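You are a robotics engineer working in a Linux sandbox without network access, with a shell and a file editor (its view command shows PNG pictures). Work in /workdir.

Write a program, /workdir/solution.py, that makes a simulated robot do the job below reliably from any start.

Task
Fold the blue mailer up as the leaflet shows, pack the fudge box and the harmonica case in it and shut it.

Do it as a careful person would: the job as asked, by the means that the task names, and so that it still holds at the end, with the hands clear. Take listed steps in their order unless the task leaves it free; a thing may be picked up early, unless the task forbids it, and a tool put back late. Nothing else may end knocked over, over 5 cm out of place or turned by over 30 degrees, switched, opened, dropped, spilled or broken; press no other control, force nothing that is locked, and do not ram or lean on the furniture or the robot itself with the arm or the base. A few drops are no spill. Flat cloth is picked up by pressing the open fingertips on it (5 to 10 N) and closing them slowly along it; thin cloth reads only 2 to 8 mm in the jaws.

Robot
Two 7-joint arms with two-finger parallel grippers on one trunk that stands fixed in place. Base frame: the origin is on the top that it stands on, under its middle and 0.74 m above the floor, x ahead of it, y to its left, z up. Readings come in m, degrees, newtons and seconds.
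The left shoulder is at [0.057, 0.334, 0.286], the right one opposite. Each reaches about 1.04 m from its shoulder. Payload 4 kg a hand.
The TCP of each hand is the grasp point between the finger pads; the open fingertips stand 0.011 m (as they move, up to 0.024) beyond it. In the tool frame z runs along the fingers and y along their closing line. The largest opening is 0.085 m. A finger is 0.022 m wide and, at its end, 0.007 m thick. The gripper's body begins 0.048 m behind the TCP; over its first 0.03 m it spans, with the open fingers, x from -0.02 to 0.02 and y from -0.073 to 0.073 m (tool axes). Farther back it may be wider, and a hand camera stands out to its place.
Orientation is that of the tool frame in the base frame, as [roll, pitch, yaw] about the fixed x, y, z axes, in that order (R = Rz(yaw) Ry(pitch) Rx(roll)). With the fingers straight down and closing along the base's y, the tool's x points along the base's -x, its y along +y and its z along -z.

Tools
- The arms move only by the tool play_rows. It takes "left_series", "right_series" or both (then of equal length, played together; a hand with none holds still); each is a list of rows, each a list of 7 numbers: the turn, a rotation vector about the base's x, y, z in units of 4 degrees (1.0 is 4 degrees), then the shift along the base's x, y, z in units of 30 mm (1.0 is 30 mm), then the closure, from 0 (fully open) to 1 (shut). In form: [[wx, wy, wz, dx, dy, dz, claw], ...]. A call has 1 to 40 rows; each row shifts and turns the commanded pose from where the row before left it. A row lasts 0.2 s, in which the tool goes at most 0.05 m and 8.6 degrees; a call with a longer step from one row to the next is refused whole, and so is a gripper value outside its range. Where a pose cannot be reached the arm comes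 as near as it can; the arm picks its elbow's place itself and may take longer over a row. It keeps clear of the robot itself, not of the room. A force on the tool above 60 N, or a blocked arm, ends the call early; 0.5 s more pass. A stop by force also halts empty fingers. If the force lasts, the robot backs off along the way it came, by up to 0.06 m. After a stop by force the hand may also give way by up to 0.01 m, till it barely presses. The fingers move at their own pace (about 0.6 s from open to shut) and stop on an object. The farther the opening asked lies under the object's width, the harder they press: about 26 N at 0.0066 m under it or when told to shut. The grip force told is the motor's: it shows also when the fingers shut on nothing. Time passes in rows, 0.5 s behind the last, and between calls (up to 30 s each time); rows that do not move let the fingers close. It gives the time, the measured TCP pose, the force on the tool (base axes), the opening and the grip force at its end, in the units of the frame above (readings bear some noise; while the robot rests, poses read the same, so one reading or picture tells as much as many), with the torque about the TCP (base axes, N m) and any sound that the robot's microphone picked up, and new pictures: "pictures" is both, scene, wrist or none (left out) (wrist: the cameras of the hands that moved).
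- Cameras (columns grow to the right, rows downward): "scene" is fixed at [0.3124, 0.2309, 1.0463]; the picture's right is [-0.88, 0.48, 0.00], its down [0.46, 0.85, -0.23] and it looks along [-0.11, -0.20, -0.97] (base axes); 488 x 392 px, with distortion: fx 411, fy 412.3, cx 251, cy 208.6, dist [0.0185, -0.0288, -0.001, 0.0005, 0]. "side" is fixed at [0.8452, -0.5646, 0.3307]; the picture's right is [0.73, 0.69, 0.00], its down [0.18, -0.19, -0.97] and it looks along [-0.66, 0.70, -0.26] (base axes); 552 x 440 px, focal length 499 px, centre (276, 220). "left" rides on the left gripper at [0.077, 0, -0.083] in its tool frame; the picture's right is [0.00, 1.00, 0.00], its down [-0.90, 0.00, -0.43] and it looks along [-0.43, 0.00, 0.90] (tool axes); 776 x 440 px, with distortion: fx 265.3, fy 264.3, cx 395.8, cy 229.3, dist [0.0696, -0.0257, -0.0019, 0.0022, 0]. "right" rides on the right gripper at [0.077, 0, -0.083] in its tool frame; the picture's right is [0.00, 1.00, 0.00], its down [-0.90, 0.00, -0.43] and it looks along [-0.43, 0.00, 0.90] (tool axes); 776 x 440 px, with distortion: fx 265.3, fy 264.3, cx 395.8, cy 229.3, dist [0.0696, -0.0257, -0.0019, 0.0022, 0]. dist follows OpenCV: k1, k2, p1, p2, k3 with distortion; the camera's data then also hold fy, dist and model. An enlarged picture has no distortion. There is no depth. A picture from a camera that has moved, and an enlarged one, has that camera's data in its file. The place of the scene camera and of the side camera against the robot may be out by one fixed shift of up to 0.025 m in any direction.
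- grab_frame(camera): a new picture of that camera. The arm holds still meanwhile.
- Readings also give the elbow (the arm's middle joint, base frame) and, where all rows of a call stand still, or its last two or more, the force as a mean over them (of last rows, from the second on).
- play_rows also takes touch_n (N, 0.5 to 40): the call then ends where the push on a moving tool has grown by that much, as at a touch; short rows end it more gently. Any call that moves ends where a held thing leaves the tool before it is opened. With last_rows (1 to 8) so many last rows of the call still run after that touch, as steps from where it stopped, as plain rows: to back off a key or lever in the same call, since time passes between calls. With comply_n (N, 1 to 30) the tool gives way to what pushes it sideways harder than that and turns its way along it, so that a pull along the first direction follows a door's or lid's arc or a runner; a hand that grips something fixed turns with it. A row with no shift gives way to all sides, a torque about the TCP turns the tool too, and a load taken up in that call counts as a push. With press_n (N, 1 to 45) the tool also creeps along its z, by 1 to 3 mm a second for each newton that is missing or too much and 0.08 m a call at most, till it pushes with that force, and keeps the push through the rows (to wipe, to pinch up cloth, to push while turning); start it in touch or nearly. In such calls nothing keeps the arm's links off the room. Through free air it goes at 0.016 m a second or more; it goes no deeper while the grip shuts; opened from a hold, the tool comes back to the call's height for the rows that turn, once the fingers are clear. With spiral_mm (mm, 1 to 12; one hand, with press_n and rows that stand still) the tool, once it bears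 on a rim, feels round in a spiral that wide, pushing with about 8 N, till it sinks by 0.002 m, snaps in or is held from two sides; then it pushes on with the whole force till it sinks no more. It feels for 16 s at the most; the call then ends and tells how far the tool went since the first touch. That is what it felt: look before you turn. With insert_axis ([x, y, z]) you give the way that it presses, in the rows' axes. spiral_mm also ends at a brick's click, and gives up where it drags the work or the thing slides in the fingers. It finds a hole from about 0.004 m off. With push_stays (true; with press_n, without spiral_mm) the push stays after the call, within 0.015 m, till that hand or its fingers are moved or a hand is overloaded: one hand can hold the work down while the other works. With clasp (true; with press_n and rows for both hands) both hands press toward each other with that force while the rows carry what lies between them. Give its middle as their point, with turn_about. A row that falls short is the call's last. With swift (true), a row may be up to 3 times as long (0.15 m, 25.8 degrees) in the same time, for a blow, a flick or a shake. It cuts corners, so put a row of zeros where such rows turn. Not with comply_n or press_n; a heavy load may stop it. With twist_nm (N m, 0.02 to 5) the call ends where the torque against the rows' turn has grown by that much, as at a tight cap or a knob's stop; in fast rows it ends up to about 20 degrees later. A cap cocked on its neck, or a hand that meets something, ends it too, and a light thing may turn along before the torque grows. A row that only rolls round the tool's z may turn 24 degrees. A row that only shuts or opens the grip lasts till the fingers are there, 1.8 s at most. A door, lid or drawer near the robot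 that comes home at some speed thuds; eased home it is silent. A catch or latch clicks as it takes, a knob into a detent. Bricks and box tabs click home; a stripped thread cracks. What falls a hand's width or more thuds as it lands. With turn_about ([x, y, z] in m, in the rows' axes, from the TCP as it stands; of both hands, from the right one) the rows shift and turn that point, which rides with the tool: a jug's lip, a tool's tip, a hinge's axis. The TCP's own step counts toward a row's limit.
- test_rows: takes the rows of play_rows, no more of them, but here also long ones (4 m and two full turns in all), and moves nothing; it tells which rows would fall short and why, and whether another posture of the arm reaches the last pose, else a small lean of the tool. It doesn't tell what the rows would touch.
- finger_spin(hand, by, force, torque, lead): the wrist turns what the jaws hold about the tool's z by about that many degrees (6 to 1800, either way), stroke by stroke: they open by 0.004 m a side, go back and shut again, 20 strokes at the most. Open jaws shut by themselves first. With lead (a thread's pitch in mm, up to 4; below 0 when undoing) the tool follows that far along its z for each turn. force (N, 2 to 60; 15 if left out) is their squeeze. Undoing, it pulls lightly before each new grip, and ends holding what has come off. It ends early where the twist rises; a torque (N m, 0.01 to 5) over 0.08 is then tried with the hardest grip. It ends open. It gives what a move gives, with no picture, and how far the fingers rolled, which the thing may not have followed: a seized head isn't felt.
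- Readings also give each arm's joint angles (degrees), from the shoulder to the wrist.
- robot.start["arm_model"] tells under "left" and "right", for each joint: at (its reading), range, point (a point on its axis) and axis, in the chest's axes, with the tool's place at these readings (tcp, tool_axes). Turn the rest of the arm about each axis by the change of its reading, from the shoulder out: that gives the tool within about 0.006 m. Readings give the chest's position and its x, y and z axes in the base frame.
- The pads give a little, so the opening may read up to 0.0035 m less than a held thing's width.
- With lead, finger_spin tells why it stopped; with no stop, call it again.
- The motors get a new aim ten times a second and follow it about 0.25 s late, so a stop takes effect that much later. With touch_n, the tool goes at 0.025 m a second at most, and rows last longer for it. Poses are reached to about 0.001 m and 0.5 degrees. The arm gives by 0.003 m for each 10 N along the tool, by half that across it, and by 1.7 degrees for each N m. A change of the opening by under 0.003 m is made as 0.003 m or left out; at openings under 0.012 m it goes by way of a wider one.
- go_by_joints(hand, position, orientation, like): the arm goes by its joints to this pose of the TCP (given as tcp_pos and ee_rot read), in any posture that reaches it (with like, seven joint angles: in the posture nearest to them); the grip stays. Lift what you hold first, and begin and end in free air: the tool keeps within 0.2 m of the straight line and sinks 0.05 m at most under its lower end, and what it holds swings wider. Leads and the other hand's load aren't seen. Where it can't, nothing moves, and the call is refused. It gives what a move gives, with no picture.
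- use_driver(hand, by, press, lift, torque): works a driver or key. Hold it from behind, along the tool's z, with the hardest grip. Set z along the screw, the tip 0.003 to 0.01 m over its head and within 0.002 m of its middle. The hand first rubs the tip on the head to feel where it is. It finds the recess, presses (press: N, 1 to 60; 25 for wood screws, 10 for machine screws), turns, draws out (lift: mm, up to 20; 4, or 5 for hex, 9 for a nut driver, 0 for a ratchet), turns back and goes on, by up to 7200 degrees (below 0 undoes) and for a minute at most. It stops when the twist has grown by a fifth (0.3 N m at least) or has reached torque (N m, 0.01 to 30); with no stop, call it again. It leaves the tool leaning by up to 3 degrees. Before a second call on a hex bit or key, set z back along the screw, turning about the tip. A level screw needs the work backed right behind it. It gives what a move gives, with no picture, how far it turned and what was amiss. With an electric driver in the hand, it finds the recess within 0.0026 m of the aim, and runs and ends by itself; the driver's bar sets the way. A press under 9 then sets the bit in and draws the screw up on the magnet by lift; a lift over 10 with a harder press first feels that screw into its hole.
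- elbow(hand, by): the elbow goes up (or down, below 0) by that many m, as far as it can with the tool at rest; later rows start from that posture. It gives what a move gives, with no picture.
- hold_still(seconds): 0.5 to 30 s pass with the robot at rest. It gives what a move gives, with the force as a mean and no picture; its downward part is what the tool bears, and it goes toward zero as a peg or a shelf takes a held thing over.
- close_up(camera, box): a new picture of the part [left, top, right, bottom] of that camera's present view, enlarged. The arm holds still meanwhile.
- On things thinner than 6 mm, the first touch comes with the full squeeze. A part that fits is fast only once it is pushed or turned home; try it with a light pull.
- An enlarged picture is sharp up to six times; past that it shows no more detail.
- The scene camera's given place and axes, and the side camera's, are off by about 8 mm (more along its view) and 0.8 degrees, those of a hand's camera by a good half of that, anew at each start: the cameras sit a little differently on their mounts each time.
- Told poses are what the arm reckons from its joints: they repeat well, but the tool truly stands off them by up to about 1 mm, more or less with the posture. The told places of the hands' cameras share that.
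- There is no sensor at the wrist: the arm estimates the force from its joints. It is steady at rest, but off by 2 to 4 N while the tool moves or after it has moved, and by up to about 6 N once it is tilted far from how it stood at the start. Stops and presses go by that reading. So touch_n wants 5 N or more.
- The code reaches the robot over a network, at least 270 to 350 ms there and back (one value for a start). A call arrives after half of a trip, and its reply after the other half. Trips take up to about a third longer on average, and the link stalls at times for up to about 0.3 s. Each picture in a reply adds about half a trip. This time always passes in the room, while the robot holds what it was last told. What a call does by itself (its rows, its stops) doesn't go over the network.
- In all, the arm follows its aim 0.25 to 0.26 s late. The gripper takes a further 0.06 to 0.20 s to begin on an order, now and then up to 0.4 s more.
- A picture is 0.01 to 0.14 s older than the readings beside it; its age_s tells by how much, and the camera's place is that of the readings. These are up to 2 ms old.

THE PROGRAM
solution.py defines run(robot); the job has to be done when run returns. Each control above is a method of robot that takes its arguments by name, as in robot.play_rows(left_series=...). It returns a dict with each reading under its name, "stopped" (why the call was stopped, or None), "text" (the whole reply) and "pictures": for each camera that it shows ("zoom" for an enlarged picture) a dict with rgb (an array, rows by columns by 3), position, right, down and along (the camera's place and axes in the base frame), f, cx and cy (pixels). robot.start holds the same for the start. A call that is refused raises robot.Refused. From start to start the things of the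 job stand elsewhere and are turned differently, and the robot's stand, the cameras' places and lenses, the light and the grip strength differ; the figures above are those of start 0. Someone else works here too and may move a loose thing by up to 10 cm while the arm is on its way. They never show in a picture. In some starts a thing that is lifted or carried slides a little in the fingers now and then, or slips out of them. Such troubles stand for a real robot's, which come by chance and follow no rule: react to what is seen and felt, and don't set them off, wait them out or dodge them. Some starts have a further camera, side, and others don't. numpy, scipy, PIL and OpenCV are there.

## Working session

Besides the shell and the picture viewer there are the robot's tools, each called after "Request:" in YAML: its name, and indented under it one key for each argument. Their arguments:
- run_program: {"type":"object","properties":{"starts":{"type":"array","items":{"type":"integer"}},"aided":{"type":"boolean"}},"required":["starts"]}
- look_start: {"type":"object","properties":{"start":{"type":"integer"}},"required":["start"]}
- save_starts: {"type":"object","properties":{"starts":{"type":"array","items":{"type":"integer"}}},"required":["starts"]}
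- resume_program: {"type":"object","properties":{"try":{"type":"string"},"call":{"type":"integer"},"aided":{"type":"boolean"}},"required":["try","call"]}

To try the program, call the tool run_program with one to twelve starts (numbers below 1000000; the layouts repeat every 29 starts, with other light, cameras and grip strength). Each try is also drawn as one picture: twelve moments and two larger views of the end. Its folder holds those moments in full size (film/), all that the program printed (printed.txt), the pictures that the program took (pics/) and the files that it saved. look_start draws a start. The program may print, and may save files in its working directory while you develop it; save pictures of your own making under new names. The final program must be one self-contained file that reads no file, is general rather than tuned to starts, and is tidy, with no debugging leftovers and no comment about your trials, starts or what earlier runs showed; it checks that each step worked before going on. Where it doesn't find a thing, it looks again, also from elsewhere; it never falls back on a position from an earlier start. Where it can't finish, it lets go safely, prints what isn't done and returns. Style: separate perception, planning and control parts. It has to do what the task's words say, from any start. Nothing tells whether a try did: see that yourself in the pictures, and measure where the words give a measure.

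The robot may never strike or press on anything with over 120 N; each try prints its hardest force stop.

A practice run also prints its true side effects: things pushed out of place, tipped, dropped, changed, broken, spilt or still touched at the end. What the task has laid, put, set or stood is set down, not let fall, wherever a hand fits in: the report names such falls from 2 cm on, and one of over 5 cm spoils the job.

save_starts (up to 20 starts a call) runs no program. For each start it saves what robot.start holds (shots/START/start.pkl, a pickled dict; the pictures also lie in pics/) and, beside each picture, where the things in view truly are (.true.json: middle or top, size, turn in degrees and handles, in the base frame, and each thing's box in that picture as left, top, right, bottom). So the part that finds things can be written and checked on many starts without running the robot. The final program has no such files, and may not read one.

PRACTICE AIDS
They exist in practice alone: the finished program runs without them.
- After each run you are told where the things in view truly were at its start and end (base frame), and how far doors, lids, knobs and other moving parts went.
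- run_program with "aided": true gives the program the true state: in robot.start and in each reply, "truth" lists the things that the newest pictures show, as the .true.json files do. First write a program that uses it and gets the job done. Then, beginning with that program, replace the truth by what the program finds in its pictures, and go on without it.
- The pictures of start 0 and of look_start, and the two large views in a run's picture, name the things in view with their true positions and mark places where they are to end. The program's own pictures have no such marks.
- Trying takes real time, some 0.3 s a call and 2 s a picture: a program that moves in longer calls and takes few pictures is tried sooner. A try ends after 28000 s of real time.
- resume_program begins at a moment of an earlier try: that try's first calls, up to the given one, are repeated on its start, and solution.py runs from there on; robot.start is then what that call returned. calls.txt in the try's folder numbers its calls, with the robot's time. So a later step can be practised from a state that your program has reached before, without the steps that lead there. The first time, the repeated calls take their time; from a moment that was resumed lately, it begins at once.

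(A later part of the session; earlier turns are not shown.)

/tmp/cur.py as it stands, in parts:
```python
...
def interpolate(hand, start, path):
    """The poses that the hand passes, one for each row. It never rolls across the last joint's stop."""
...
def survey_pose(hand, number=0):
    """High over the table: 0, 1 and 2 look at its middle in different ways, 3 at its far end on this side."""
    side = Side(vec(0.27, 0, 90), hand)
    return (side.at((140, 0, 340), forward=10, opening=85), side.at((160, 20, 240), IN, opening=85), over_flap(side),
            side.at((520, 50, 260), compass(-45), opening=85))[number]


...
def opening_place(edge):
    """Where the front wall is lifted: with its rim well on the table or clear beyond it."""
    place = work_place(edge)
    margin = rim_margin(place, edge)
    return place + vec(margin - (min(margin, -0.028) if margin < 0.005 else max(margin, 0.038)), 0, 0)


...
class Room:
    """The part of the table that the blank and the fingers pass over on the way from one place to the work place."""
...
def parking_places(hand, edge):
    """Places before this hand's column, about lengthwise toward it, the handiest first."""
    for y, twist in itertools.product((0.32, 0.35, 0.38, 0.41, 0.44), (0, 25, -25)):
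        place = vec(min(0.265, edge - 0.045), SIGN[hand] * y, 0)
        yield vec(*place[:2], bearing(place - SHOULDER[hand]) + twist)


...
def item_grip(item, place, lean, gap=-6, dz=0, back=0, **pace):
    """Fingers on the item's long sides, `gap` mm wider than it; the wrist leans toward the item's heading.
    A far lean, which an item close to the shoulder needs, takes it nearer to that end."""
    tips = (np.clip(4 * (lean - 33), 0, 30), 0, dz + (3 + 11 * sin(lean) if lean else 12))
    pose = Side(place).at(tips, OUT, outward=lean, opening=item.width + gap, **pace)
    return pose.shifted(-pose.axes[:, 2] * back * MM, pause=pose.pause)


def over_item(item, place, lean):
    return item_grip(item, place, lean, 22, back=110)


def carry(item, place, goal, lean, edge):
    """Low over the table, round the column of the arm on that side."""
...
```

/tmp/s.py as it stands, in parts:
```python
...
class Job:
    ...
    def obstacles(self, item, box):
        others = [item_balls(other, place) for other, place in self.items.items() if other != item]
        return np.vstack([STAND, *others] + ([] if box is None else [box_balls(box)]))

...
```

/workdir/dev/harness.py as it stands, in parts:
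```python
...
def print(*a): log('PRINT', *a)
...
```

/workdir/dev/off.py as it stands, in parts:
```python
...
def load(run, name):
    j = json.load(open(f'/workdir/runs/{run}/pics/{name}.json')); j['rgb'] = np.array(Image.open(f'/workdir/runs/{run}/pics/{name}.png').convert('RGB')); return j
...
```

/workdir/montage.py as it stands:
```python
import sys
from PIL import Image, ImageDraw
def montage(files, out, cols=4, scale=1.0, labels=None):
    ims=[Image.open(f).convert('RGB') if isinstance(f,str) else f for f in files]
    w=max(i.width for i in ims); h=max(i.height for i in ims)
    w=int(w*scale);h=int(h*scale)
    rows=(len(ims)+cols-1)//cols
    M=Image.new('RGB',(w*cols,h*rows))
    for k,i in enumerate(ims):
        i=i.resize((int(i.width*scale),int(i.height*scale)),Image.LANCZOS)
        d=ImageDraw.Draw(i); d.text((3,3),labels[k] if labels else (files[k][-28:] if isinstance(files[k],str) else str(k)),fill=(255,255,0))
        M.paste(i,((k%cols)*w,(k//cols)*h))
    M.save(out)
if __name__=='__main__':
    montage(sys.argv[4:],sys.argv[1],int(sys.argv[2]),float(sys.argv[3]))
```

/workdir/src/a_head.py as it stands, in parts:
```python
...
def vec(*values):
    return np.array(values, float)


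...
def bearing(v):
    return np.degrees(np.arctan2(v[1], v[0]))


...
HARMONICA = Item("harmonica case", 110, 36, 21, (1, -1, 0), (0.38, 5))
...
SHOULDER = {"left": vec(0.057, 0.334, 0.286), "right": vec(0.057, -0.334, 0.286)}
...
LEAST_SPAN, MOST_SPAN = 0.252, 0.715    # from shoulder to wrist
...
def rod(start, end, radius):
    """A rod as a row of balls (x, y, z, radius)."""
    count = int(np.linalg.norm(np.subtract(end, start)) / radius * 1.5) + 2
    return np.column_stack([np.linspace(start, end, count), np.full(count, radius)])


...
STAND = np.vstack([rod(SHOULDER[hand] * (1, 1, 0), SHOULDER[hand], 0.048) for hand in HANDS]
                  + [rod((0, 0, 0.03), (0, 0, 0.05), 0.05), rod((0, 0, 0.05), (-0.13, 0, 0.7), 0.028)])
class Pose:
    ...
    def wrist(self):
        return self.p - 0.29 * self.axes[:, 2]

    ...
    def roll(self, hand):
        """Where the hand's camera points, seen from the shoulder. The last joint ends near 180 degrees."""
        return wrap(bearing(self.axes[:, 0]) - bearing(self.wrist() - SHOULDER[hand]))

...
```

```bash
cd /workdir; cat dev/off.py; cat exp.sh build.sh; cat dev/x_brace5.py; ls dev
```

```text
"""Offline views of a try's saved pictures."""
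import sys, json, glob, os, importlib.util
import numpy as np
from PIL import Image
sys.path.insert(0, "/workdir"); from montage import montage
os.system('cd /workdir; cat src/[a-e]*.py > /tmp/cur.py')
sys.path.insert(0, '/tmp'); import cur; from cur import *
np.set_printoptions(precision=3, suppress=True, linewidth=200)
fmt = lambda p: 'None' if p is None else f'({p[0] * 1000:.1f},{p[1] * 1000:.1f},{p[2]:.1f})'
CAM = np.array([[0, 1, 0], [-0.903, 0, -0.43], [-0.43, 0, 0.903]])
def load(run, name):
    j = json.load(open(f'/workdir/runs/{run}/pics/{name}.json')); j['rgb'] = np.array(Image.open(f'/workdir/runs/{run}/pics/{name}.png').convert('RGB')); return j
def tool(pic, opening=0.085):
    A = np.array([pic['right'], pic['down'], pic['along']]); axes = A.T @ CAM; u, _, v = np.linalg.svd(axes); axes = u @ v
    return Pose(np.array(pic['position']) - axes @ vec(0.077, 0, -0.083), axes, opening)
def view(run, name, mounts, other=None, opening=0.085):
    pic = load(run, name); cam = name.split('_')[1]; balls, hidden = [STAND], []
    poses = {cam: tool(pic, opening)}
    if other is not None: poses[OTHER[cam]] = tool(load(run, other)) if isinstance(other, str) else other
    for hand, pose in poses.items():
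        elbow = pose.elbow(hand); balls += [rod(SHOULDER[hand], elbow, 0.05), rod(elbow, pose.wrist(), 0.05)]
        if hand == cam: hidden += pose.fingers()
        else: balls.append(pose.balls() + vec(0, 0, 0, 0.005))
    hidden += [b[:3] + BALL * b[3] for b in np.vstack(balls)]
    return View(cam, pic, mounts[cam], hidden)
def names(run): return sorted(os.path.basename(f)[:-4] for f in glob.glob(f'/workdir/runs/{run}/pics/*.png') if not os.path.basename(f).startswith('000'))
def calibrate(run, six, mounts=None):
    mounts = mounts or {c: np.zeros(7) for c in HANDS}
    vs = [view(run, n, mounts, six[k ^ 1]) for k, n in enumerate(six)]
    sights = [(v, flat_edges(HALF_BLANK)) for v in vs]
    rough, _ = fit_place(sights, search_blank(vs), 0.02); p, share = fit_place(sights, rough, 0.016, True)
    return mounts, p, share
import pickle, cv2
def pview(f):
    d = pickle.load(open(f, 'rb')); pic = dict(d['pic']); pic['rgb'] = cv2.imdecode(np.frombuffer(pic['rgb'], np.uint8), 1)
    v = View(d['cam'], pic, np.pad(d['mount'], (0, 7 - len(d['mount'])))); m = np.unpackbits(d['mask'])[:v.rgb[..., 0].size].reshape(v.rgb.shape[:2]) > 0
    v.rgb[m] = np.nan; return v, d
def tplace(d, name='blue mailer'):
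    m = d['truth'][name]; return vec(m['centre'][0], m['centre'][1], m['yaw'])
#!/bin/bash
# exp.sh FILE: builds solution.py with the harness and FILE's run()
cd /workdir; ./build.sh "${2:-dict()}" $3 $4; cat $1 >> solution.py; python3 -m py_compile solution.py
#!/bin/bash
# build.sh "P-dict" [RUNFOLDER STEP]: builds solution.py with the harness; prints the call to resume from
cd /workdir; cat src/[a-e]*.py > solution.py
echo "P = ${1:-dict()}" >> solution.py
if [ -n "$2" ]; then python3 - $2 $3 <<'G'
import sys
from numpy import *
import numpy as np
S={}
for l in open(f'runs/{sys.argv[1]}/states.txt'): S.update(eval(l))
k=int(sys.argv[2]); open('solution.py','a').write(f"P['from'] = {k}\nSTATE = {S[k]!r}\n")
L=[l.split() for l in open(f'runs/{sys.argv[1]}/calls.txt')]
print('n',S[k]['n'],'t',S[k]['t'],[l for l in L if abs(float(l[1])-S[k]['t'])<1.5])
G
fi
cat dev/harness.py >> solution.py
python3 -m py_compile solution.py && date
def run(robot):
    job = DevJob(robot); H = job.hands; tap = job.tap
    H.aim['left'].opening = .06; job.place = tap.pose('blue mailer'); job.holds['left'] = hold_flap_root, hold_flap_root(job.side('left')).leave
    def show(): log('          ', [round(tap.truth.get(k, {'now': 0})['now']) for k in ('back wall', 'front wall', 'left back ear', 'left front ear')], ((H.measured('right').p - H.aim['right'].p) * 1000).round(1))
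    show()
    for k, e in enumerate(P['errs']):
        job.place = tap.pose('blue mailer') + vec(e[0] * MM, e[1] * MM, 0); log('== err', e)
        take, leave, _ = hold_ears(job.side('right'))
        for part in ([take[:4], take[4:8], take[8:]] if k % 2 == 0 else [take]): H.move(right=part); show()
        H.move(right=leave + [over_flap(job.side('right'))]); show()
boxres.py
cal.py
cal2.py
cal3.py
col.py
devlib.py
e1.py
e10.py
e11.py
e2.py
e3.py
e4.py
e5.py
e6.py
e7.py
e8.py
e9.py
ears.py
ends.py
f318.py
harness.py
l21.py
leans.py
lib0.py
m2.py
margins.py
mkseat.sh
off.py
plan.py
plan2.py
plan3.py
plan4.py
pt.py
reg.py
retry.py
retry2.py
retry3.py
rollA.py
s1.py
s2.py
s2_v1.py
seat.py
t1.py
t2.py
tmp.py
tops.py
vis0.py
vw.py
x.py
x1.py
x2.py
x_brace.py
x_brace2.py
x_brace3.py
x_brace4.py
x_brace5.py
x_escape.py
x_shut.py
x_slide.py
x_state.py
```

```bash
cd /workdir; ls runs/081_start420/pics/*.png | xargs -n1 basename | tr '\n' ' '; cd runs/081_start420/pics; python3 /workdir/montage.py /workdir/v/a.png 2 0.9 160_left.png 161_right.png 163_left.png 164_right.png 166_right.png 170_right.png
```

```text
000_left.png 000_right.png 000_scene.png 000_side.png 006_left.png 007_right.png 010_left.png 011_right.png 013_left.png 014_right.png 021_left.png 022_right.png 029_left.png 030_right.png 033_left.png 034_right.png 036_left.png 037_right.png 040_left.png 041_right.png 046_left.png 052_left.png 068_left.png 075_left.png 082_left.png 085_left.png 094_left.png 100_right.png 109_right.png 116_left.png 130_right.png 145_left.png 146_right.png 152_left.png 160_right.png 168_left.png 169_right.png 174_right.png 183_right.png 196_left.png 197_right.png 199_left.png 200_right.png 202_right.png 205_left.png 206_right.png 211_left.png 220_left.png 228_left.png 231_left.png 232_right.png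 237_left.png 238_right.png 247_left.png 248_right.png 257_left.png 258_right.png 260_left.png 261_right.png 272_left.png 273_right.png 281_left.png 282_right.png 290_left.png 291_right.png Traceback (most recent call last):
  File "/workdir/montage.py", line 15, in <module>
    montage(sys.argv[4:],sys.argv[1],int(sys.argv[2]),float(sys.argv[3]))
    ~~~~~~~^^^^^^^^^^^^^^^^^^^^^^^^^^^^^^^^^^^^^^^^^^^^^^^^^^^^^^^^^^^^^^
  File "/workdir/montage.py", line 4, in montage
    ims=[Image.open(f).convert('RGB') if isinstance(f,str) else f for f in files]
         ~~~~~~~~~~^^^
    fp = builtins.open(filename, "rb")
FileNotFoundError: [Errno 2] No such file or directory: '160_left.png'
```

```bash
cd /workdir; cat dev/harness.py
```

```text
# ---- development harness
import builtins, pickle, time as _time
P = globals().get('P', {}); STATE = globals().get('STATE')
np.set_printoptions(precision=3, suppress=True, linewidth=200)
def log(*a):
    with open('log.txt', 'a') as f: builtins.print(*a, file=f)
def print(*a): log('PRINT', *a)
ab = lambda n: ''.join(w[0] for w in n.split()).upper() if ' ' in n else n
class Tap:
    """Wraps the robot: counts calls, keeps the truth and the odd texts."""
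    def __init__(s, robot): s.r = robot; s.start = robot.start; s.Refused = robot.Refused; s.truth = {}; s.fresh = set(); s.n = 0; s.prev = {}; s.t = 0; s.note('start', robot.start)
    def note(s, name, r):
        t = r.get('truth'); s.t = r.get('time', s.t)
        if t:
            t = t['things'] if isinstance(t, dict) else t
            s.fresh = {x['name'].replace('blue mailer ', '') for x in t}
            for x in t:
                o = s.truth.get(x['name'].replace('blue mailer ', ''))
                if o and x['name'] in ('blue mailer', 'fudge box', 'harmonica case') and not getattr(s.job, 'carried', None) and np.linalg.norm(np.subtract(x['centre'], o['centre'])) > 0.012:
                    log(f"   #{s.n} MOVED {x['name']} {o['centre']}/{o['yaw']:.0f} -> {x['centre']}/{x['yaw']:.0f}/{x.get('tilt')}")
                s.truth[x['name'].replace('blue mailer ', '')] = x
        ex = [l for l in r.get('text', '').split('\n') if l and not l.startswith(('time:', 'left_', 'right_', 'chest ', 'left joints', 'right joints', 'stops so far', 'truth'))]
        if ex and name in ('play_rows', 'go_by_joints', 'test_rows') and not (len(ex) == 1 and 'left the tool' in ex[0] and not getattr(s.job, 'carried', None)): log(f'   #{s.n} {name}:', ' / '.join(ex)[:P.get('txt', 260)])
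    def __getattr__(s, name):
        def call(**kw):
            r = getattr(s.r, name)(**kw); s.n += 1; s.note(name, r); return r
        return call
    def pose(s, name):
        m = s.truth.get(name); return None if m is None else vec(m['centre'][0], m['centre'][1], m['yaw'])
    def state(s, all=False):
        m = s.truth.get('blue mailer')
        if not m: return ''
        A = {ab(n): s.truth[n]['now'] for n in sorted(s.fresh) if 'now' in s.truth[n]}
        ch = {k: v for k, v in A.items() if abs(v - s.prev.get(k, 0)) > 2.4 or (all and abs(v) > 1.4)}; s.prev.update(ch)
        return f"M={','.join(str(round(x * 1000)) for x in m['centre'])}/{m['yaw']:.0f}/{m.get('tilt')} " + ' '.join(f'{k}={v:.0f}' for k, v in ch.items())
fmt = lambda p: 'None' if p is None else f'({p[0] * 1000:.1f},{p[1] * 1000:.1f},{p[2]:.1f})'
def err(tap, name, p, period=360):
    t = tap.pose(name)
    if t is None or p is None or name not in tap.fresh: return ''
    d = p - t; d[2] = (d[2] + period / 2) % period - period / 2; return ' err' + fmt(d)
if P.get('emul'):
    work_place = lambda edge: vec(0.255 if edge > 0.35 else edge - 0.02, 0.01, 90)
    swinging_place = lambda edge: work_place(edge) + vec(0.015, 0, 0)
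    drawn_out = lambda edge: vec(0.34, 0.01, 90) if edge > 0.35 else vec(edge + 0.04, 0.135, 90)
if P.get('goal'): work_place = lambda edge: vec(*P['goal'])
if P.get('patch'): exec(P['patch'])
_fit, _stray, _search_top, _inside = fit_place, stray_blue, match_item, share_inside
class DevJob(Job):
    def __init__(s, robot):
        s.sim = type(robot).__name__ == 'Sim'; s.tap = tap = Tap(robot); tap.job = s; s.shots = []; s.k = 0; s.tag = ''
        if 'left_tcp_pos' not in tap.start: tap.start = tap.hold_still(seconds=0.5)
        Job.__init__(s, tap); G = globals(); view, move = s.eyes.view, s.hands.move
        def logged_move(left=(), right=(), **kw):
            try: return move(left, right, **kw)
            finally:
                H = s.hands; who = ('L' if left else '') + ('R' if right else '')
                if s.sim or P.get('moves', 1) and (min([p.p[2] for p in list(left) + list(right)]) < 0.15):
                    log(f"  #{tap.n} t={tap.t:.0f} {who}", ' '.join(h[0] + str(np.round(H.force(h)).astype(int).tolist()).replace(' ', '') + f'w{H.opening(h):.1f}' for h in HANDS), tap.state() if s.sim or P.get('live') else '')
                if s.sim:
                    r = robot; T = {k: v for k, v in r.touch.items() if P.get('pads') or 'pad' not in k}
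                    if T or r.warn: log('        ', ' '.join(f'{k}={v:.0f}' for k, v in T.items()), '| !', ' '.join(f'{k}={v:.0f}' for k, v in r.warn.items()))
                    r.reset_log()
        s.hands.move = logged_move
        if s.sim:
            class V:
                def blue_share(v, p): return 0
            s.eyes.view = lambda cam: V()
            G.update(search_near=lambda *a: tap.pose('blue mailer'), fit_place=lambda *a: (tap.pose('blue mailer') + P.get('bias', 0), 1), search_blank=lambda v: tap.pose('blue mailer'), table_edge=lambda v: robot.edge,
                     match_item=lambda v, item, *a: Sight(tap.pose(item.name), 1), stray_blue=lambda *a: 0, share_inside=lambda *a: 1, box_edges=lambda *a: None)
            return
        def saved_view(cam):
            v = view(cam); s.k += 1; v.k = s.k
            pic = dict(v.picture); pic['rgb'] = cv2.imencode('.png', np.asarray(pic['rgb']))[1].tobytes()
            pickle.dump(dict(cam=cam, pic=pic, mount=v.mount.copy(), mask=np.packbits(np.isnan(v.rgb[..., 0])), truth=dict(tap.truth), place=s.place, tag=s.tag,
                             poses={h: vars(s.hands.measured(h)) for h in HANDS}), open(f'view{s.k:03d}.pkl', 'wb'))
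            log(f'  #{tap.n} view{s.k} {cam}', tap.state()); return v
        s.eyes.view = saved_view
        def fit(sights, place, *a):
            p, share = _fit(sights, place, *a); log(f'     fit {fmt(p)} share {share:.2f}' + err(tap, 'blue mailer', p))
            if P.get('true_box') and s.tag[:4] in ('turn', 'pack', 'shut', 'push') and 'ears' not in s.tag: return tap.pose('blue mailer'), 1
            return p, share
        def top(view, item, *a):
            p, c = _search_top(view, item, *a)
            if c > 0.1 or a[1][1] < 0.2: log(f'     {item.name[:5]} v{view.k}:{c:.2f} {fmt(p)}' + err(tap, item.name, p, 180))
            return Sight(p, c)
        def stray(view, place):
            x = _stray(view, place); log(f'     stray {x:.3f}'); return 0 if P.get('lenient') else x
        def inside(view, item, place):
            x = _inside(view, item, place); log(f'     inside {item.name[:5]} {x:.2f}'); return x
        G.update(share_inside=inside, fit_place=fit, stray_blue=stray, match_item=top)
    def require_bare(s, view, points, what):
        if not s.sim:
            x = view.blue_share(points); log(f'     bare {what}: blue {x:.2f} seen {np.isfinite(view.colours(points)[..., 0]).mean():.2f}')
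            if not P.get('lenient'): Job.require_bare(s, view, points, what)
    def take_stock(s):
        try: Job.take_stock(s)
        finally: log('     edge', s.edge, 'mounts', {h: (s.eyes.mounts[h] * ([1000] * 6 + [1])).round(1).tolist() for h in HANDS}, 'q', [np.round(s.hands.reply[h + '_joint angles']).astype(int).tolist() for h in HANDS])
    def dump(s):
        pose = lambda p: (p.p.tolist(), p.axes.tolist(), float(p.opening), float(p.speed), float(p.pause))
        return dict(t=s.tap.t, n=s.tap.n, place=None if s.place is None else s.place.tolist(), edge=s.edge, items={i.name: p.tolist() for i, p in s.items.items()}, mounts={c: m.tolist() for c, m in s.eyes.mounts.items()},
                    aim={h: pose(p) for h, p in s.hands.aim.items()}, holds={h: (getattr(f, '__name__', None), [pose(p) for p in path]) for h, (f, path) in s.holds.items()}, prev=s.tap.prev)
    def restore(s, d):
        pose = lambda a: Pose(np.array(a[0]), np.array(a[1]), *a[2:])
        s.place = None if d['place'] is None else np.array(d['place']); s.edge = d['edge']; s.items = {i: np.array(d['items'][i.name]) for i in ITEMS if i.name in d['items']}
        for c, m in d['mounts'].items(): s.eyes.mounts[c][:len(m)] = m
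        s.hands.aim = {h: pose(a) for h, a in d['aim'].items()}; s.holds = {h: (globals().get(f), [pose(a) for a in path]) for h, (f, path) in d['holds'].items()}; s.tap.prev = d['prev']; s.tap.n = d['n']
    def steps(s):
        steps = Job.steps(s); a, b = P.get('from', 0), P.get('to', 99); s.names = [n for n, _ in steps]
        return steps[a:b + 1]
    def attempt(s, name, step):
        k = s.names.index(name); s.tag = name; log(f'== {k} {name} #{s.tap.n} t={s.tap.t:.0f}')
        if not s.sim:
            with open('states.txt', 'a') as f: builtins.print({k: s.dump()}, file=f)
        ok = Job.attempt(s, name, step, P.get('tries', 4))
        if s.sim: s.shots.append((name, s.tap.r.draw(*P.get('view', (50, 30, .7))))); s.saver(k + 1)
        return ok
def run(robot):
    job = DevJob(robot)
    if STATE: job.restore(STATE)
    try: job.run()
    except Exception:
        import traceback; log(traceback.format_exc())
    log('== end', f'#{job.tap.n} t={job.tap.t:.0f}', job.tap.state(True), {i.name: (job.tap.truth.get(i.name) or {}).get('centre') for i in ITEMS})
```

```bash
cd /workdir/runs/081_start420/pics; python3 /workdir/montage.py /workdir/v/a.png 2 0.9 196_left.png 197_right.png 199_left.png 200_right.png 202_right.png 183_right.png
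```

```text
(no output)
```

View /workdir/v/a.png

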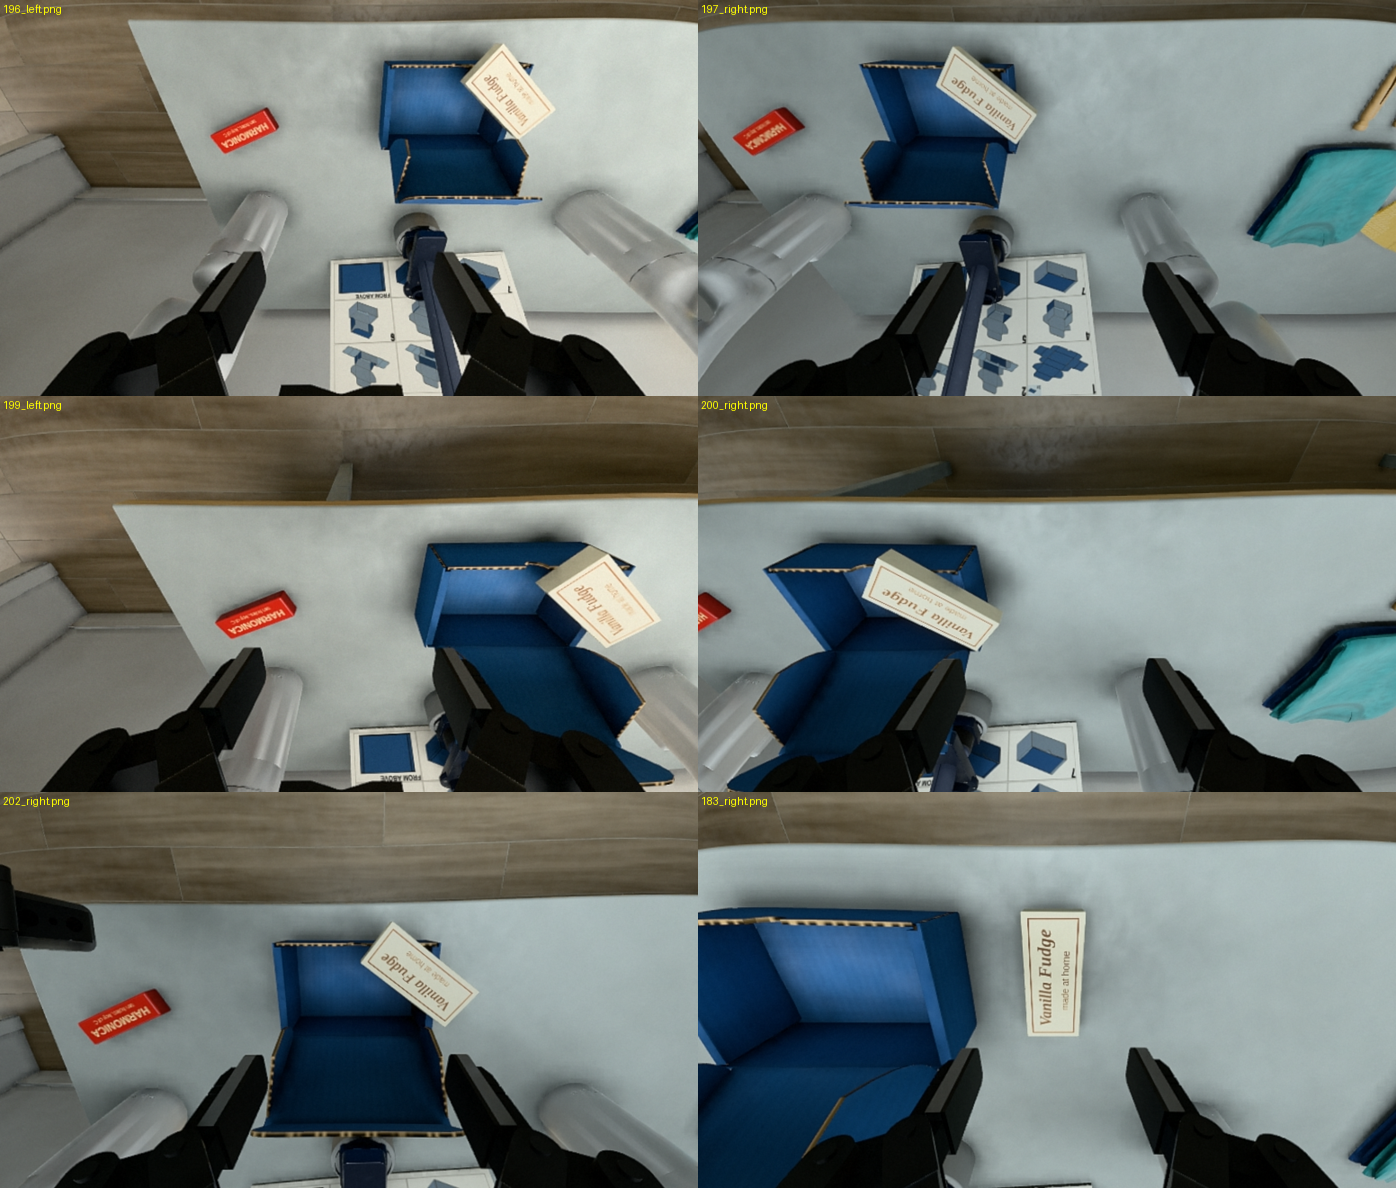

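```bash
cd /workdir; ls runs/081_start420; grep -l "left the tool" runs/*/printed.txt | while read f; do echo "$f: $(grep 'left the tool' $f | cut -c1-140 | tr '\n' '|')"; done; echo; grep -H "Trouble" runs/07[3-7]*/printed.txt runs/081*/printed.txt | grep -v "left the tool" | cut -c1-200
```

```text
calls.txt
film
film.png
pics
printed.txt
solution.py
runs/048_start2/printed.txt:     require("left the tool" in stopped and not carrying, stopped.split(";")[0])|
runs/049_start2/printed.txt:     require("left the tool" in stopped and not carrying, stopped.split(";")[0])|
runs/073_start290/printed.txt: Trouble in packing the fudge box: stopped in row 6 (right hand): the held thing left the tool|
runs/073_start302/printed.txt: Trouble in laying the blank ready: stopped in row 9 (left hand): the held thing left the tool|
runs/074_start307/printed.txt: Trouble in packing the harmonica case: stopped in row 4 (left hand): the held thing left the tool|
runs/074_start314/printed.txt: Trouble in packing the harmonica case: stopped in row 6 (left hand): the held thing left the tool|
runs/077_start400/printed.txt: Trouble in packing the harmonica case: stopped in row 4 (left hand): the held thing left the tool|
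runs/077_start405/printed.txt: Trouble in packing the fudge box: stopped in row 6 (right hand): the held thing left the tool|
runs/081_start411/printed.txt: Trouble in packing the harmonica case: stopped in row 6 (left hand): the held thing left the tool|
runs/081_start420/printed.txt: Trouble in packing the fudge box: stopped in row 16 (right hand): the held thing left the tool|

runs/073_start294/printed.txt:Trouble in packing the harmonica case: the harmonica case is not between the fingers
runs/073_start301/printed.txt:Trouble in laying the blank ready: the fudge box is not between the fingers
runs/074_start316/printed.txt:Trouble in laying the blank ready: the fingers met the fudge box
runs/074_start318/printed.txt:Trouble in laying the blank ready: the harmonica case is not where it was
runs/074_start318/printed.txt:Trouble in laying the blank ready: the harmonica case is not where it was
runs/074_start318/printed.txt:Trouble in laying the blank ready: the harmonica case is not where it was
runs/074_start318/printed.txt:Trouble in laying the blank ready: the harmonica case is not where it was
runs/075_start338/printed.txt:Trouble in laying the blank ready: the fingers met the fudge box
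runs/075_start340/printed.txt:Trouble in laying the blank ready: the fingers met the harmonica case
runs/075_start340/printed.txt:Trouble in withdrawing the left hand: out of reach
runs/075_start340/printed.txt:Trouble in laying the blank ready: out of reach
runs/075_start340/printed.txt:Trouble in withdrawing the left hand: out of reach
runs/075_start340/printed.txt:Trouble in laying the blank ready: out of reach
runs/075_start340/printed.txt:Trouble in withdrawing the left hand: out of reach
runs/075_start340/printed.txt:Trouble in laying the blank ready: out of reach
runs/075_start340/printed.txt:Trouble in withdrawing the left hand: out of reach
runs/075_start347/printed.txt:Trouble in laying the blank ready: the fudge box is not between the fingers
runs/077_start398/printed.txt:Trouble in laying the blank ready: the fingers met the fudge box
runs/077_start398/printed.txt:Trouble in rolling in the left side wall: stopped in row 9 (left hand): the force on the tool passed its limit at 60 N (the readings are from after the stop)
runs/077_start398/printed.txt:Trouble in rolling in the left side wall: the wall is not between the fingers
runs/077_start398/printed.txt:Trouble in rolling in the left side wall: the tabs have not clicked
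runs/077_start398/printed.txt:Trouble in rolling in the left side wall: the wall is not between the fingers
runs/077_start400/printed.txt:Trouble in packing the fudge box: the fudge box is not between the fingers
runs/077_start404/printed.txt:Trouble in packing the fudge box: the fingers met the fudge box
runs/077_start406/printed.txt:Trouble in packing the harmonica case: the harmonica case is not between the fingers
runs/077_start407/printed.txt:Trouble in packing the fudge box: the fudge box is not between the fingers
runs/077_start408/printed.txt:Trouble in packing the fudge box: the fudge box is not between the fingers
runs/081_start412/printed.txt:Trouble in rolling in the left side wall: the mailer has slipped in the hold
runs/081_start412/printed.txt:Trouble in rolling in the left side wall: the mailer has slipped in the hold
runs/081_start412/printed.txt:Trouble in rolling in the left side wall: stopped in row 40 (left hand): the force on the tool passed its limit at 64 N (the readings are from after the stop)
runs/081_start412/printed.txt:Trouble in rolling in the left side wall: the inner wall is not between the fingers
runs/081_start418/printed.txt:Trouble in packing the fudge box: the fingers met the fudge box
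runs/081_start420/printed.txt:Trouble in shutting the lid: the lid has not stayed shut
runs/081_start420/printed.txt:Trouble in shutting the lid: the lid has not stayed shut
runs/081_start420/printed.txt:Trouble in shutting the lid: the mailer is not where it was
runs/081_start420/printed.txt:Trouble in shutting the lid: the mailer is not where it was
runs/081_start456/printed.txt:Trouble in laying the blank ready: the harmonica case is not between the fingers
runs/081_start456/printed.txt:Trouble in laying the blank ready: the harmonica case cannot be reached
runs/081_start456/printed.txt:Trouble in laying the blank ready: the harmonica case cannot be reached
runs/081_start456/printed.txt:Trouble in laying the blank ready: the harmonica case cannot be reached
```

```bash
cd /workdir; ls rep | head; grep -rl "let fall" runs rep 2>/dev/null | head -20
```

```text
go.py
go2.py
k1.pkl
k2.pkl
k3.pkl
k4.pkl
k5.pkl
k5i.pkl
k6.pkl
k7.pkl
```

```bash
cd /workdir; cat dev/l21.py; echo ------; cat dev/leans.py; ls -lt dev | head -12; python3 - <<'E'
import pickle,glob
f=sorted(glob.glob('shots/*/start.pkl'))[0]
d=pickle.load(open(f,'rb'))
for j in d['arm_model']['left']['joints'] if isinstance(d['arm_model']['left'],dict) and 'joints' in d['arm_model']['left'] else [d['arm_model']['left']]: print(j)
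E
```

```text
exec(open('/workdir/dev/plan.py').read().split("if __name__ == '__main__':\n  for")[0])
place, items, edge = layout(21)
print('gap at start', Room(place, edge).gap(HARMONICA, items[HARMONICA]))
room = Room(opening_place(edge), edge); item = HARMONICA; hand = 'left'; p = items[item]
print('gap ready', room.gap(item, p))
box = work_place(edge)
st = {hand: {hand: waiting(Side(box, hand)), OTHER[hand]: aside(OTHER[hand])}}
w = next(ways_to_shift(st, item, p, staging_place(Side(box, hand)), edge, np.vstack([STAND, box_balls(box)])), None)
print('stage', w and (w.lean, w.place, w.goal))
stands = {e: {e: survey_pose(e), OTHER[e]: aside(OTHER[e])} for e in (hand, OTHER[hand])}
for g in parking_places(hand, edge):
    w = next(ways_to_shift(stands, item, p, g, edge, STAND), None)
    w2 = next(ways_to_shift(st, item, g, staging_place(Side(box, hand)), edge, np.vstack([STAND, box_balls(box)])), None)
    print(fm(g), '%.0f' % (1000 * room.gap(item, g)), w and (w.hand, w.lean, fm(w.place), fm(w.goal)), w2 and (w2.lean, fm(w2.place), fm(w2.goal)))
------
import os; os.environ['OMP_NUM_THREADS']='1'; os.environ['OPENBLAS_NUM_THREADS']='1'
exec(open('/workdir/dev/vw.py').read().split("if __name__")[0])
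import re, warnings; warnings.simplefilter('ignore'); cv2.setNumThreads(1)
from multiprocessing import Pool
def one(folder):
    try:
        V=[load(f) for f in sorted(glob.glob(folder+'/view*.pkl'))]
        mounts={h:np.zeros(7) for h in HANDS}; S=V[:6]
        for v in S: v.mount=mounts[v.camera]
        sights=[(v,flat_edges(HALF_BLANK)) for v in S]; r,_=fit_place(sights,search_blank(S),.02); p,sh=fit_place(sights,r,.016,True)
        for v in V[6:]: v.mount=mounts.get(v.camera,v.mount)
    except Exception as e: return []
    out=[]
    for l in open(folder+'/log.txt'):
        m=re.match(r'     (fudge|harmo) (\S+).* v(\d+):',l)
        if m and l.count(' v')==1:
            item=FUDGE if m.group(1)=='fudge' else HARMONICA; v=V[int(m.group(3))-1]; T=tpose(v,item.name)
            if np.hypot(*(T-tpose(v,'blue mailer'))[:2])<.03 or v.camera not in HANDS: continue
            if np.linalg.norm(v.position[:2]-T[:2])>.3 or v.position[2]>.33: continue
            p,c=match_item(v,item,T[:2],(.11,.11)); e=(vec(*(p-T)[:2],0)@turn(UP,T[2]))*1000
            lean=np.degrees(np.arccos(-np.array(v.d['poses'][v.camera]['axes'])[2,2]))
            out.append((lean,item.name[0],c,e[0],e[1],(p[2]-T[2]+90)%180-90,os.path.basename(folder)))
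    return out
if __name__=='__main__':
    fs=sorted(os.path.dirname(f) for f in glob.glob('/workdir/runs/0[5-7]*/log.txt') if len(glob.glob(os.path.dirname(f)+'/view*.pkl'))>6)
    with Pool(os.cpu_count()) as P: R=sum(P.map(one,fs),[])
    R.sort(); print(len(fs),len(R))
    for lo,hi in ((0,2),(2,16),(16,26)):
        A=np.array([r[2:6] for r in R if lo<=r[0]<hi])
        if len(A): print(lo,hi,len(A),'contrast pct',np.percentile(A[:,0],[0,5,50]).round(2),'err max',np.abs(A[:,1:]).max(0).round(1),'p90',np.percentile(np.abs(A[:,1:]),90,axis=0).round(1))
    for r in R:
        if r[0]>=26 or r[2]<.25: print('%2.0f %s c=%.2f along %.0f across %.0f yaw %.0f %s'%r)
total 296
-rw-r--r-- 1 agent agent  2574 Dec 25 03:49 off.py
-rw-r--r-- 1 agent agent   802 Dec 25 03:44 x_brace5.py
-rw-r--r-- 1 agent agent   697 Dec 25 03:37 x_brace4.py
-rw-r--r-- 1 agent agent   343 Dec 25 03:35 x_state.py
-rw-r--r-- 1 agent agent  1254 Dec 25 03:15 x_brace3.py
-rw-r--r-- 1 agent agent   730 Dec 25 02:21 x_brace2.py
-rw-r--r-- 1 agent agent  1034 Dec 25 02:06 x_brace.py
-rw-r--r-- 1 agent agent  9018 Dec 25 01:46 harness.py
-rw-r--r-- 1 agent agent  1408 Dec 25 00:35 x_escape.py
-rw-r--r-- 1 agent agent  2293 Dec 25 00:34 plan4.py
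-rw-r--r-- 1 agent agent  2073 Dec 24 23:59 leans.py
{'at': [-33.37, 37.6, -70.66, 80.58, 35.24, 86.0, 144.44], 'range': [[-175.0, 175.0], [-126.0, 126.0], [-175.0, 175.0], [2.0, 145.0], [-175.0, 175.0], [-117.0, 117.0], [-175.0, 175.0]], 'point': [[0.06, 0.33, -0.1283], [0.057, 0.3345, 0.0], [0.1607, 0.4104, 0.1667], [0.2651, 0.4766, 0.3371], [0.4315, 0.3513, 0.3262], [0.5173, 0.2897, 0.3188], [0.5172, 0.2895, 0.1514]], 'axis': [[0.0, 0.0, -1.0], [-0.55, 0.8352, 0.0], [0.5096, 0.3356, 0.7923], [0.4422, 0.6877, -0.5757], [0.8116, -0.5801, -0.0696], [0.5815, 0.8135, -0.0002], [0.0, -0.0003, -1.0]], 'slides': [False, False, False, False, False, False, False], 'tcp': [0.5172, 0.2895, 0.0093], 'tool_axes': [[-1.0, 0.0, 0.0], [0.0, 1.0, -0.0003], [0.0, -0.0003, -1.0]]}
```

```bash
cd /workdir; ls runs/081_start456/pics/*.png | xargs -n1 basename | tr '\n' ' '; sed -n 92,125p runs/081_start456/calls.txt | tr '\n' ';'; ls shots | tr '\n' ' '
```

```text
000_left.png 000_right.png 000_scene.png 000_side.png 006_left.png 007_right.png 010_left.png 011_right.png 013_left.png 014_right.png 017_left.png 018_right.png 022_left.png 023_right.png 027_left.png 028_right.png 030_scene.png 035_left.png 041_left.png 043_left.png 048_left.png 049_right.png 053_left.png 054_right.png 058_left.png 059_right.png 061_scene.png 067_left.png 069_left.png 073_left.png 074_right.png 078_left.png 079_right.png 083_left.png 084_right.png 086_scene.png 098_left.png 099_right.png 105_left.png 106_right.png 112_left.png 113_right.png 117_left.png 131_left.png 132_right.png 136_left.png 137_right.png 140_left.png 141_right.png 143_left.png 144_right.png 147_left.png 148_right.png 151_left.png 152_right.png 177_left.png 178_right.png 183_left.png 184_right.png 186_left.png 187_right.png 189_left.png 190_right.png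 193_left.png 194_right.png 197_left.png 198_right.png 223_left.png 224_right.png 229_left.png 230_right.png 232_left.png 233_right.png 235_left.png 236_right.png 239_left.png 240_right.png 243_left.png 244_right.png 92 274.0 s grab_frame;93 274.4 s grab_frame;94 279.3 s play_rows;95 279.6 s test_rows;96 283.6 s play_rows;97 283.9 s grab_frame;98 286.0 s play_rows;99 288.1 s play_rows;100 290.1 s play_rows;101 291.7 s play_rows;102 292.0 s test_rows;103 292.3 s test_rows;104 297.6 s play_rows;105 300.0 s play_rows;106 300.3 s test_rows;107 304.9 s play_rows;108 306.6 s play_rows;109 306.9 s grab_frame;110 307.4 s grab_frame;111 314.2 s go_by_joints;112 315.4 s go_by_joints;113 318.5 s play_rows;114 318.8 s grab_frame;115 319.3 s grab_frame;116 322.5 s play_rows;117 322.8 s grab_frame;118 323.3 s grab_frame;119 326.5 s play_rows;120 326.8 s grab_frame;121 327.3 s grab_frame;122 347.6 s play_rows;123 347.9 s grab_frame;124 348.4 s grab_frame;125 349.6 s play_rows;0 1 10 11 12 13 14 15 16 17 18 19 2 20 21 22 23 24 25 26 27 28 29 3 30 31 4 5 6 7 8 9 
```

```bash
cd /workdir; cat dev/plan4.py; sed -n 1,25p dev/plan.py; cd runs/081_start456/pics; python3 /workdir/montage.py /workdir/v/a.png 2 0.9 017_left.png 035_left.png 117_left.png 136_left.png
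```

```text
"""for each layout: can the items be fetched after a shove of 6 to 10 cm?"""
import os; os.environ['OMP_NUM_THREADS']='1'; os.environ['OPENBLAS_NUM_THREADS']='1'
exec(open('/workdir/dev/plan.py').read().split("if __name__ == '__main__':\n  for")[0])
from multiprocessing import Pool
def pts_of(item,p): return on_table(p, level_grid(np.linspace(-.5, .5, 13) * item.length, np.linspace(-.5, .5, 5) * item.width, 0)).reshape(-1, 3)[:, :2]
def stage(item,p,edge):
    hand = hand_beside(p); box = work_place(edge)
    st = {hand: {hand: waiting(Side(box, hand)), OTHER[hand]: aside(OTHER[hand])}}
    return next(ways_to_shift(st, item, p, staging_place(Side(box, hand)), edge, np.vstack([STAND, box_balls(box)])), None)
def park(item,p,edge,room):
    hand = hand_beside(p)
    goals = [g for g in parking_places(hand, edge) if room.gap(item, g) > 0.015][:3]
    stands = {e: {e: survey_pose(e), OTHER[e]: aside(OTHER[e])} for e in (hand, OTHER[hand])}
    return next((w for g in goals for w in ways_to_shift(stands, item, p, g, edge, STAND)), None)
def one(a):
    n,item=a; place, items, edge = layout(n); p=items[item]; room=Room(place,edge); w=stage(item,p,edge)
    early=room.gap(item,p)<.008; parked=early or w is None or w.lean>30
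    blank=place if early else opening_place(edge); s=''; bad=[]
    for ang in range(0,360,45):
        q=p+0.08*compass(ang); P=pts_of(item,q)
        poly=on_table(blank,BLANK)[:,:2].astype(np.float32)
        if cdist(P,[(0.057,.334),(0.057,-.334),(0,0)]).min()<.058 or P[:,0].max()>edge or P[:,1].max()>.55 or (parked and max(cv2.pointPolygonTest(poly,tuple(map(float,x)),False) for x in P)>0): s+=' '; continue
        w=stage(item,q,edge)
        if not parked: ok=w is not None
        else: ok=(w is not None and w.lean<=30 and Room(blank,edge).gap(item,q)>=.008) or park(item,q,edge,Room(blank,edge)) is not None
        s+='.' if ok else '#'
        if not ok: bad.append(fm(q)+('s' if w else ''))
    return f"{n:2d} {item.name[0]} {'P' if parked else '-'} [{s}] "+' '.join(bad)
if __name__=='__main__':
    with Pool(2) as P: R=P.map(one,[(n,i) for n in range(29) for i in ITEMS],1)
    print('\n'.join(r for r in R if '#' in r)); t=''.join(r[r.index('['):r.index(']')] for r in R); print(t.count('.'),t.count('#'),sum(' P ' in r for r in R))
exec(open('/workdir/dev/vw.py').read().split("if __name__")[0])
import json, time
def layout(n):
    T = {}
    for f in glob.glob(f'/workdir/shots/{n}/pics/000_*.true.json'): T.update({x['name']: x for x in json.load(open(f))['things']})
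    g = lambda k: vec(*T[k]['centre'][:2], T[k]['yaw'])
    return g('blue mailer'), {FUDGE: g('fudge box'), HARMONICA: g('harmonica case')}, 0.2225 if n == 21 else 0.32 if n in (4, 6, 11, 13, 15, 16) else 0.37
fm = lambda p: f'({p[0]*1000:.0f},{p[1]*1000:.0f},{p[2]:.0f})'
if __name__ == '__main__':
  for n in range(29):
    place, items, edge = layout(n); room = Room(place, edge); out = []; t = time.time()
    for item in ITEMS:
        hand = hand_beside(items[item]); side = Side(work_place(edge), hand)
        w = next(ways_to_shift({hand: {h: waiting(Side(side.place, h)) for h in HANDS}}, item, items[item], staging_place(side), edge, np.vstack([STAND, box_balls(side.place)])), None)
        gap = room.gap(item, items[item]); s = f'{item.name[:1]}{fm(items[item])} gap {gap*1000:.0f} handy {w and w.lean}'
        if w is None or w.lean > 30 or gap < .008:
            goal = next((p for p in parking_places(hand, edge) if room.gap(item, p) > 0.015), None)
            ws = [next(ways_to_shift({h: {h: survey_pose(h, 0), OTHER[h]: aside(OTHER[h])}}, item, items[item], goal, edge, STAND), None) for h in (hand, OTHER[hand])]
            s += f' PARK {fm(goal)} ' + ' '.join(f'{w.hand[0]}{w.lean}/{w.place[2]:.0f}>{w.goal[2]:.0f}' if w else 'FAIL' for w in ws)
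        out.append(s)
    print(n, ' | '.join(out), '%.1fs' % (time.time() - t))
```

View /workdir/v/a.png

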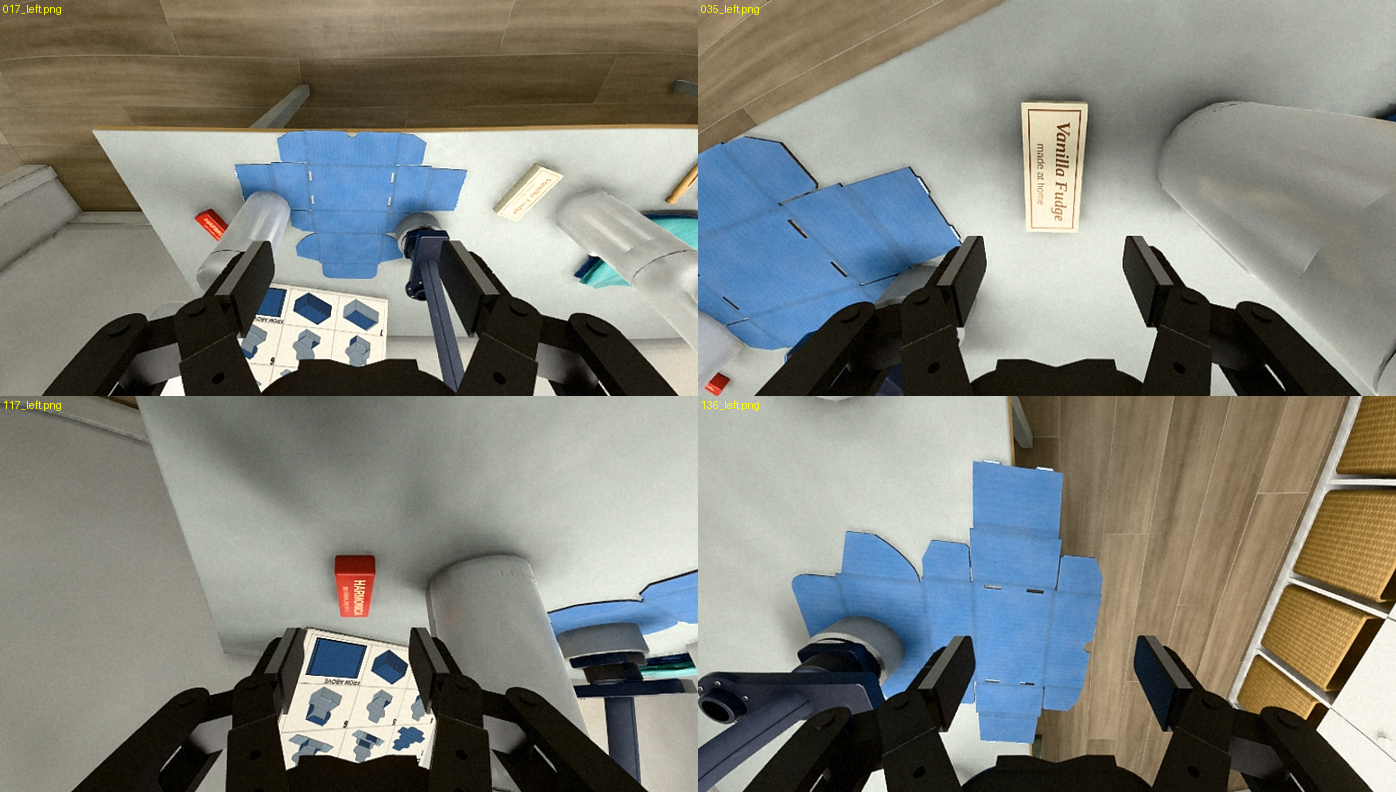

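```bash
cd /workdir; cat > dev/c1.py <<'E'
import sys; sys.path.insert(0,'/workdir/dev')
from off import *
def why(hand, poses, obstacles):
    out=[]
    for k,pose in enumerate(poses):
        elbow = pose.elbow(hand)
        balls = np.vstack([pose.balls(), rod(elbow, pose.wrist(), 0.048), rod(elbow, (elbow + SHOULDER[hand]) / 2, 0.05)])
        gap = np.min(cdist(balls[:, :3], obstacles[:, :3]) - balls[:, 3:] - obstacles[:, 3]); span=np.linalg.norm(pose.wrist() - SHOULDER[hand])
        s=('g%.0f'%(gap*1000) if gap<.006 else '')+('s%.0f'%(span*1000) if not LEAST_SPAN+.006<span<MOST_SPAN else '')+('r%.0f'%pose.roll(hand) if abs(pose.roll(hand))>150 else '')
        if s: out.append(f'{k}:{s}')
    return out
item=HARMONICA; p=vec(-.024,.388,-160); edge=.2225; goal=next(g for g in parking_places('left',edge) if Room(opening_place(edge),edge).gap(item,g)>.015); print(goal)
for skew in (0,-15,-30,-40,15,30):
  for lean in (30,36,42,48):
    here=vec(*p[:2],p[2]+skew); there=goal
    path = [over_item(item, here, lean), item_grip(item, here, lean, 22), *carry(item, here, there, lean, edge), item_grip(item, there, lean), over_item(item, there, lean)]
    print(skew,lean,'bearing %.0f'%bearing(path[1].wrist()-SHOULDER['left']),why('left',path,STAND),'| approach',why('left',interpolate('left',survey_pose('left'),path[:1]),STAND)[:4])
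E
python3 dev/c1.py
```

```text
[ 0.177  0.38  20.894]
0 30 bearing 180 ['1:s227', '2:s229', '3:s238', '4:s247', '5:s255'] | approach ['11:g4', '12:g-2s248', '13:g-13s242', '14:g-13s240']
0 36 bearing -177 [] | approach ['12:g-1', '13:g-5', '14:g-1']
0 42 bearing -175 [] | approach ['12:g6']
0 48 bearing -174 [] | approach []
-15 30 bearing 170 ['1:s239', '2:s241', '3:s248', '4:s254'] | approach ['8:s255', '9:g-5s238', '10:g-25s225', '11:g-37s216']
-15 36 bearing 172 [] | approach ['8:g-2s243', '9:g-13s228', '10:g-35s217', '11:g-42s212']
-15 42 bearing 174 [] | approach ['7:g5s251', '8:g-8s232', '9:g-27s219', '10:g-40s212']
-15 48 bearing 175 [] | approach ['6:s256', '7:g-8s233', '8:g-16s217', '9:g-38s207']
-30 30 bearing 161 ['1:s247', '2:s249', '3:s254'] | approach ['7:g0', '8:g-14s244', '9:g-22s228', '10:g-45s217']
-30 36 bearing 162 [] | approach ['7:g-7s252', '8:g-23s234', '9:g-34s220', '10:g-56s213']
-30 42 bearing 163 [] | approach ['6:g2', '7:g-18s242', '8:g-27s225', '9:g-47s215']
-30 48 bearing 164 [] | approach ['6:g-2s255', '7:g-26s233', '8:g-30s217', '9:g-54s209']
-40 30 bearing 155 ['1:s251', '2:s253', '3:s257'] | approach ['7:g-11', '8:g-26s239', '9:g-35s225', '10:g-62s215']
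-40 36 bearing 155 [] | approach ['6:g-1', '7:g-19s248', '8:g-35s231', '9:g-50s219']
-40 42 bearing 156 [] | approach ['6:g-10', '7:g-31s239', '8:g-37s223', '9:g-66s216']
-40 48 bearing 156 [] | approach ['6:g-14s252', '7:g-40s231', '8:g-46s217', '9:g-73s212']
15 30 bearing -171 ['1:s211', '2:s213', '3:s225', '4:s237', '5:s248'] | approach ['11:g-1s250', '12:g-11s242', '13:g-13s239', '14:g-5s241']
15 36 bearing -167 ['1:s248', '2:s249'] | approach ['11:g4', '12:g0', '13:g3']
15 42 bearing -163 [] | approach []
15 48 bearing -162 [] | approach []
30 30 bearing -160 ['0:s256', '1:g-3s192', '2:s194', '3:s210', '4:s226', '5:s240', '6:s253'] | approach ['10:g-2s249', '11:g-11s239', '12:g-14s234', '13:g-2s236']
30 36 bearing -155 ['1:s228', '2:s229', '3:s246'] | approach ['11:g2', '12:g4']
30 42 bearing -151 [] | approach []
30 48 bearing -150 [] | approach ['10:g2', '11:g-3']
```

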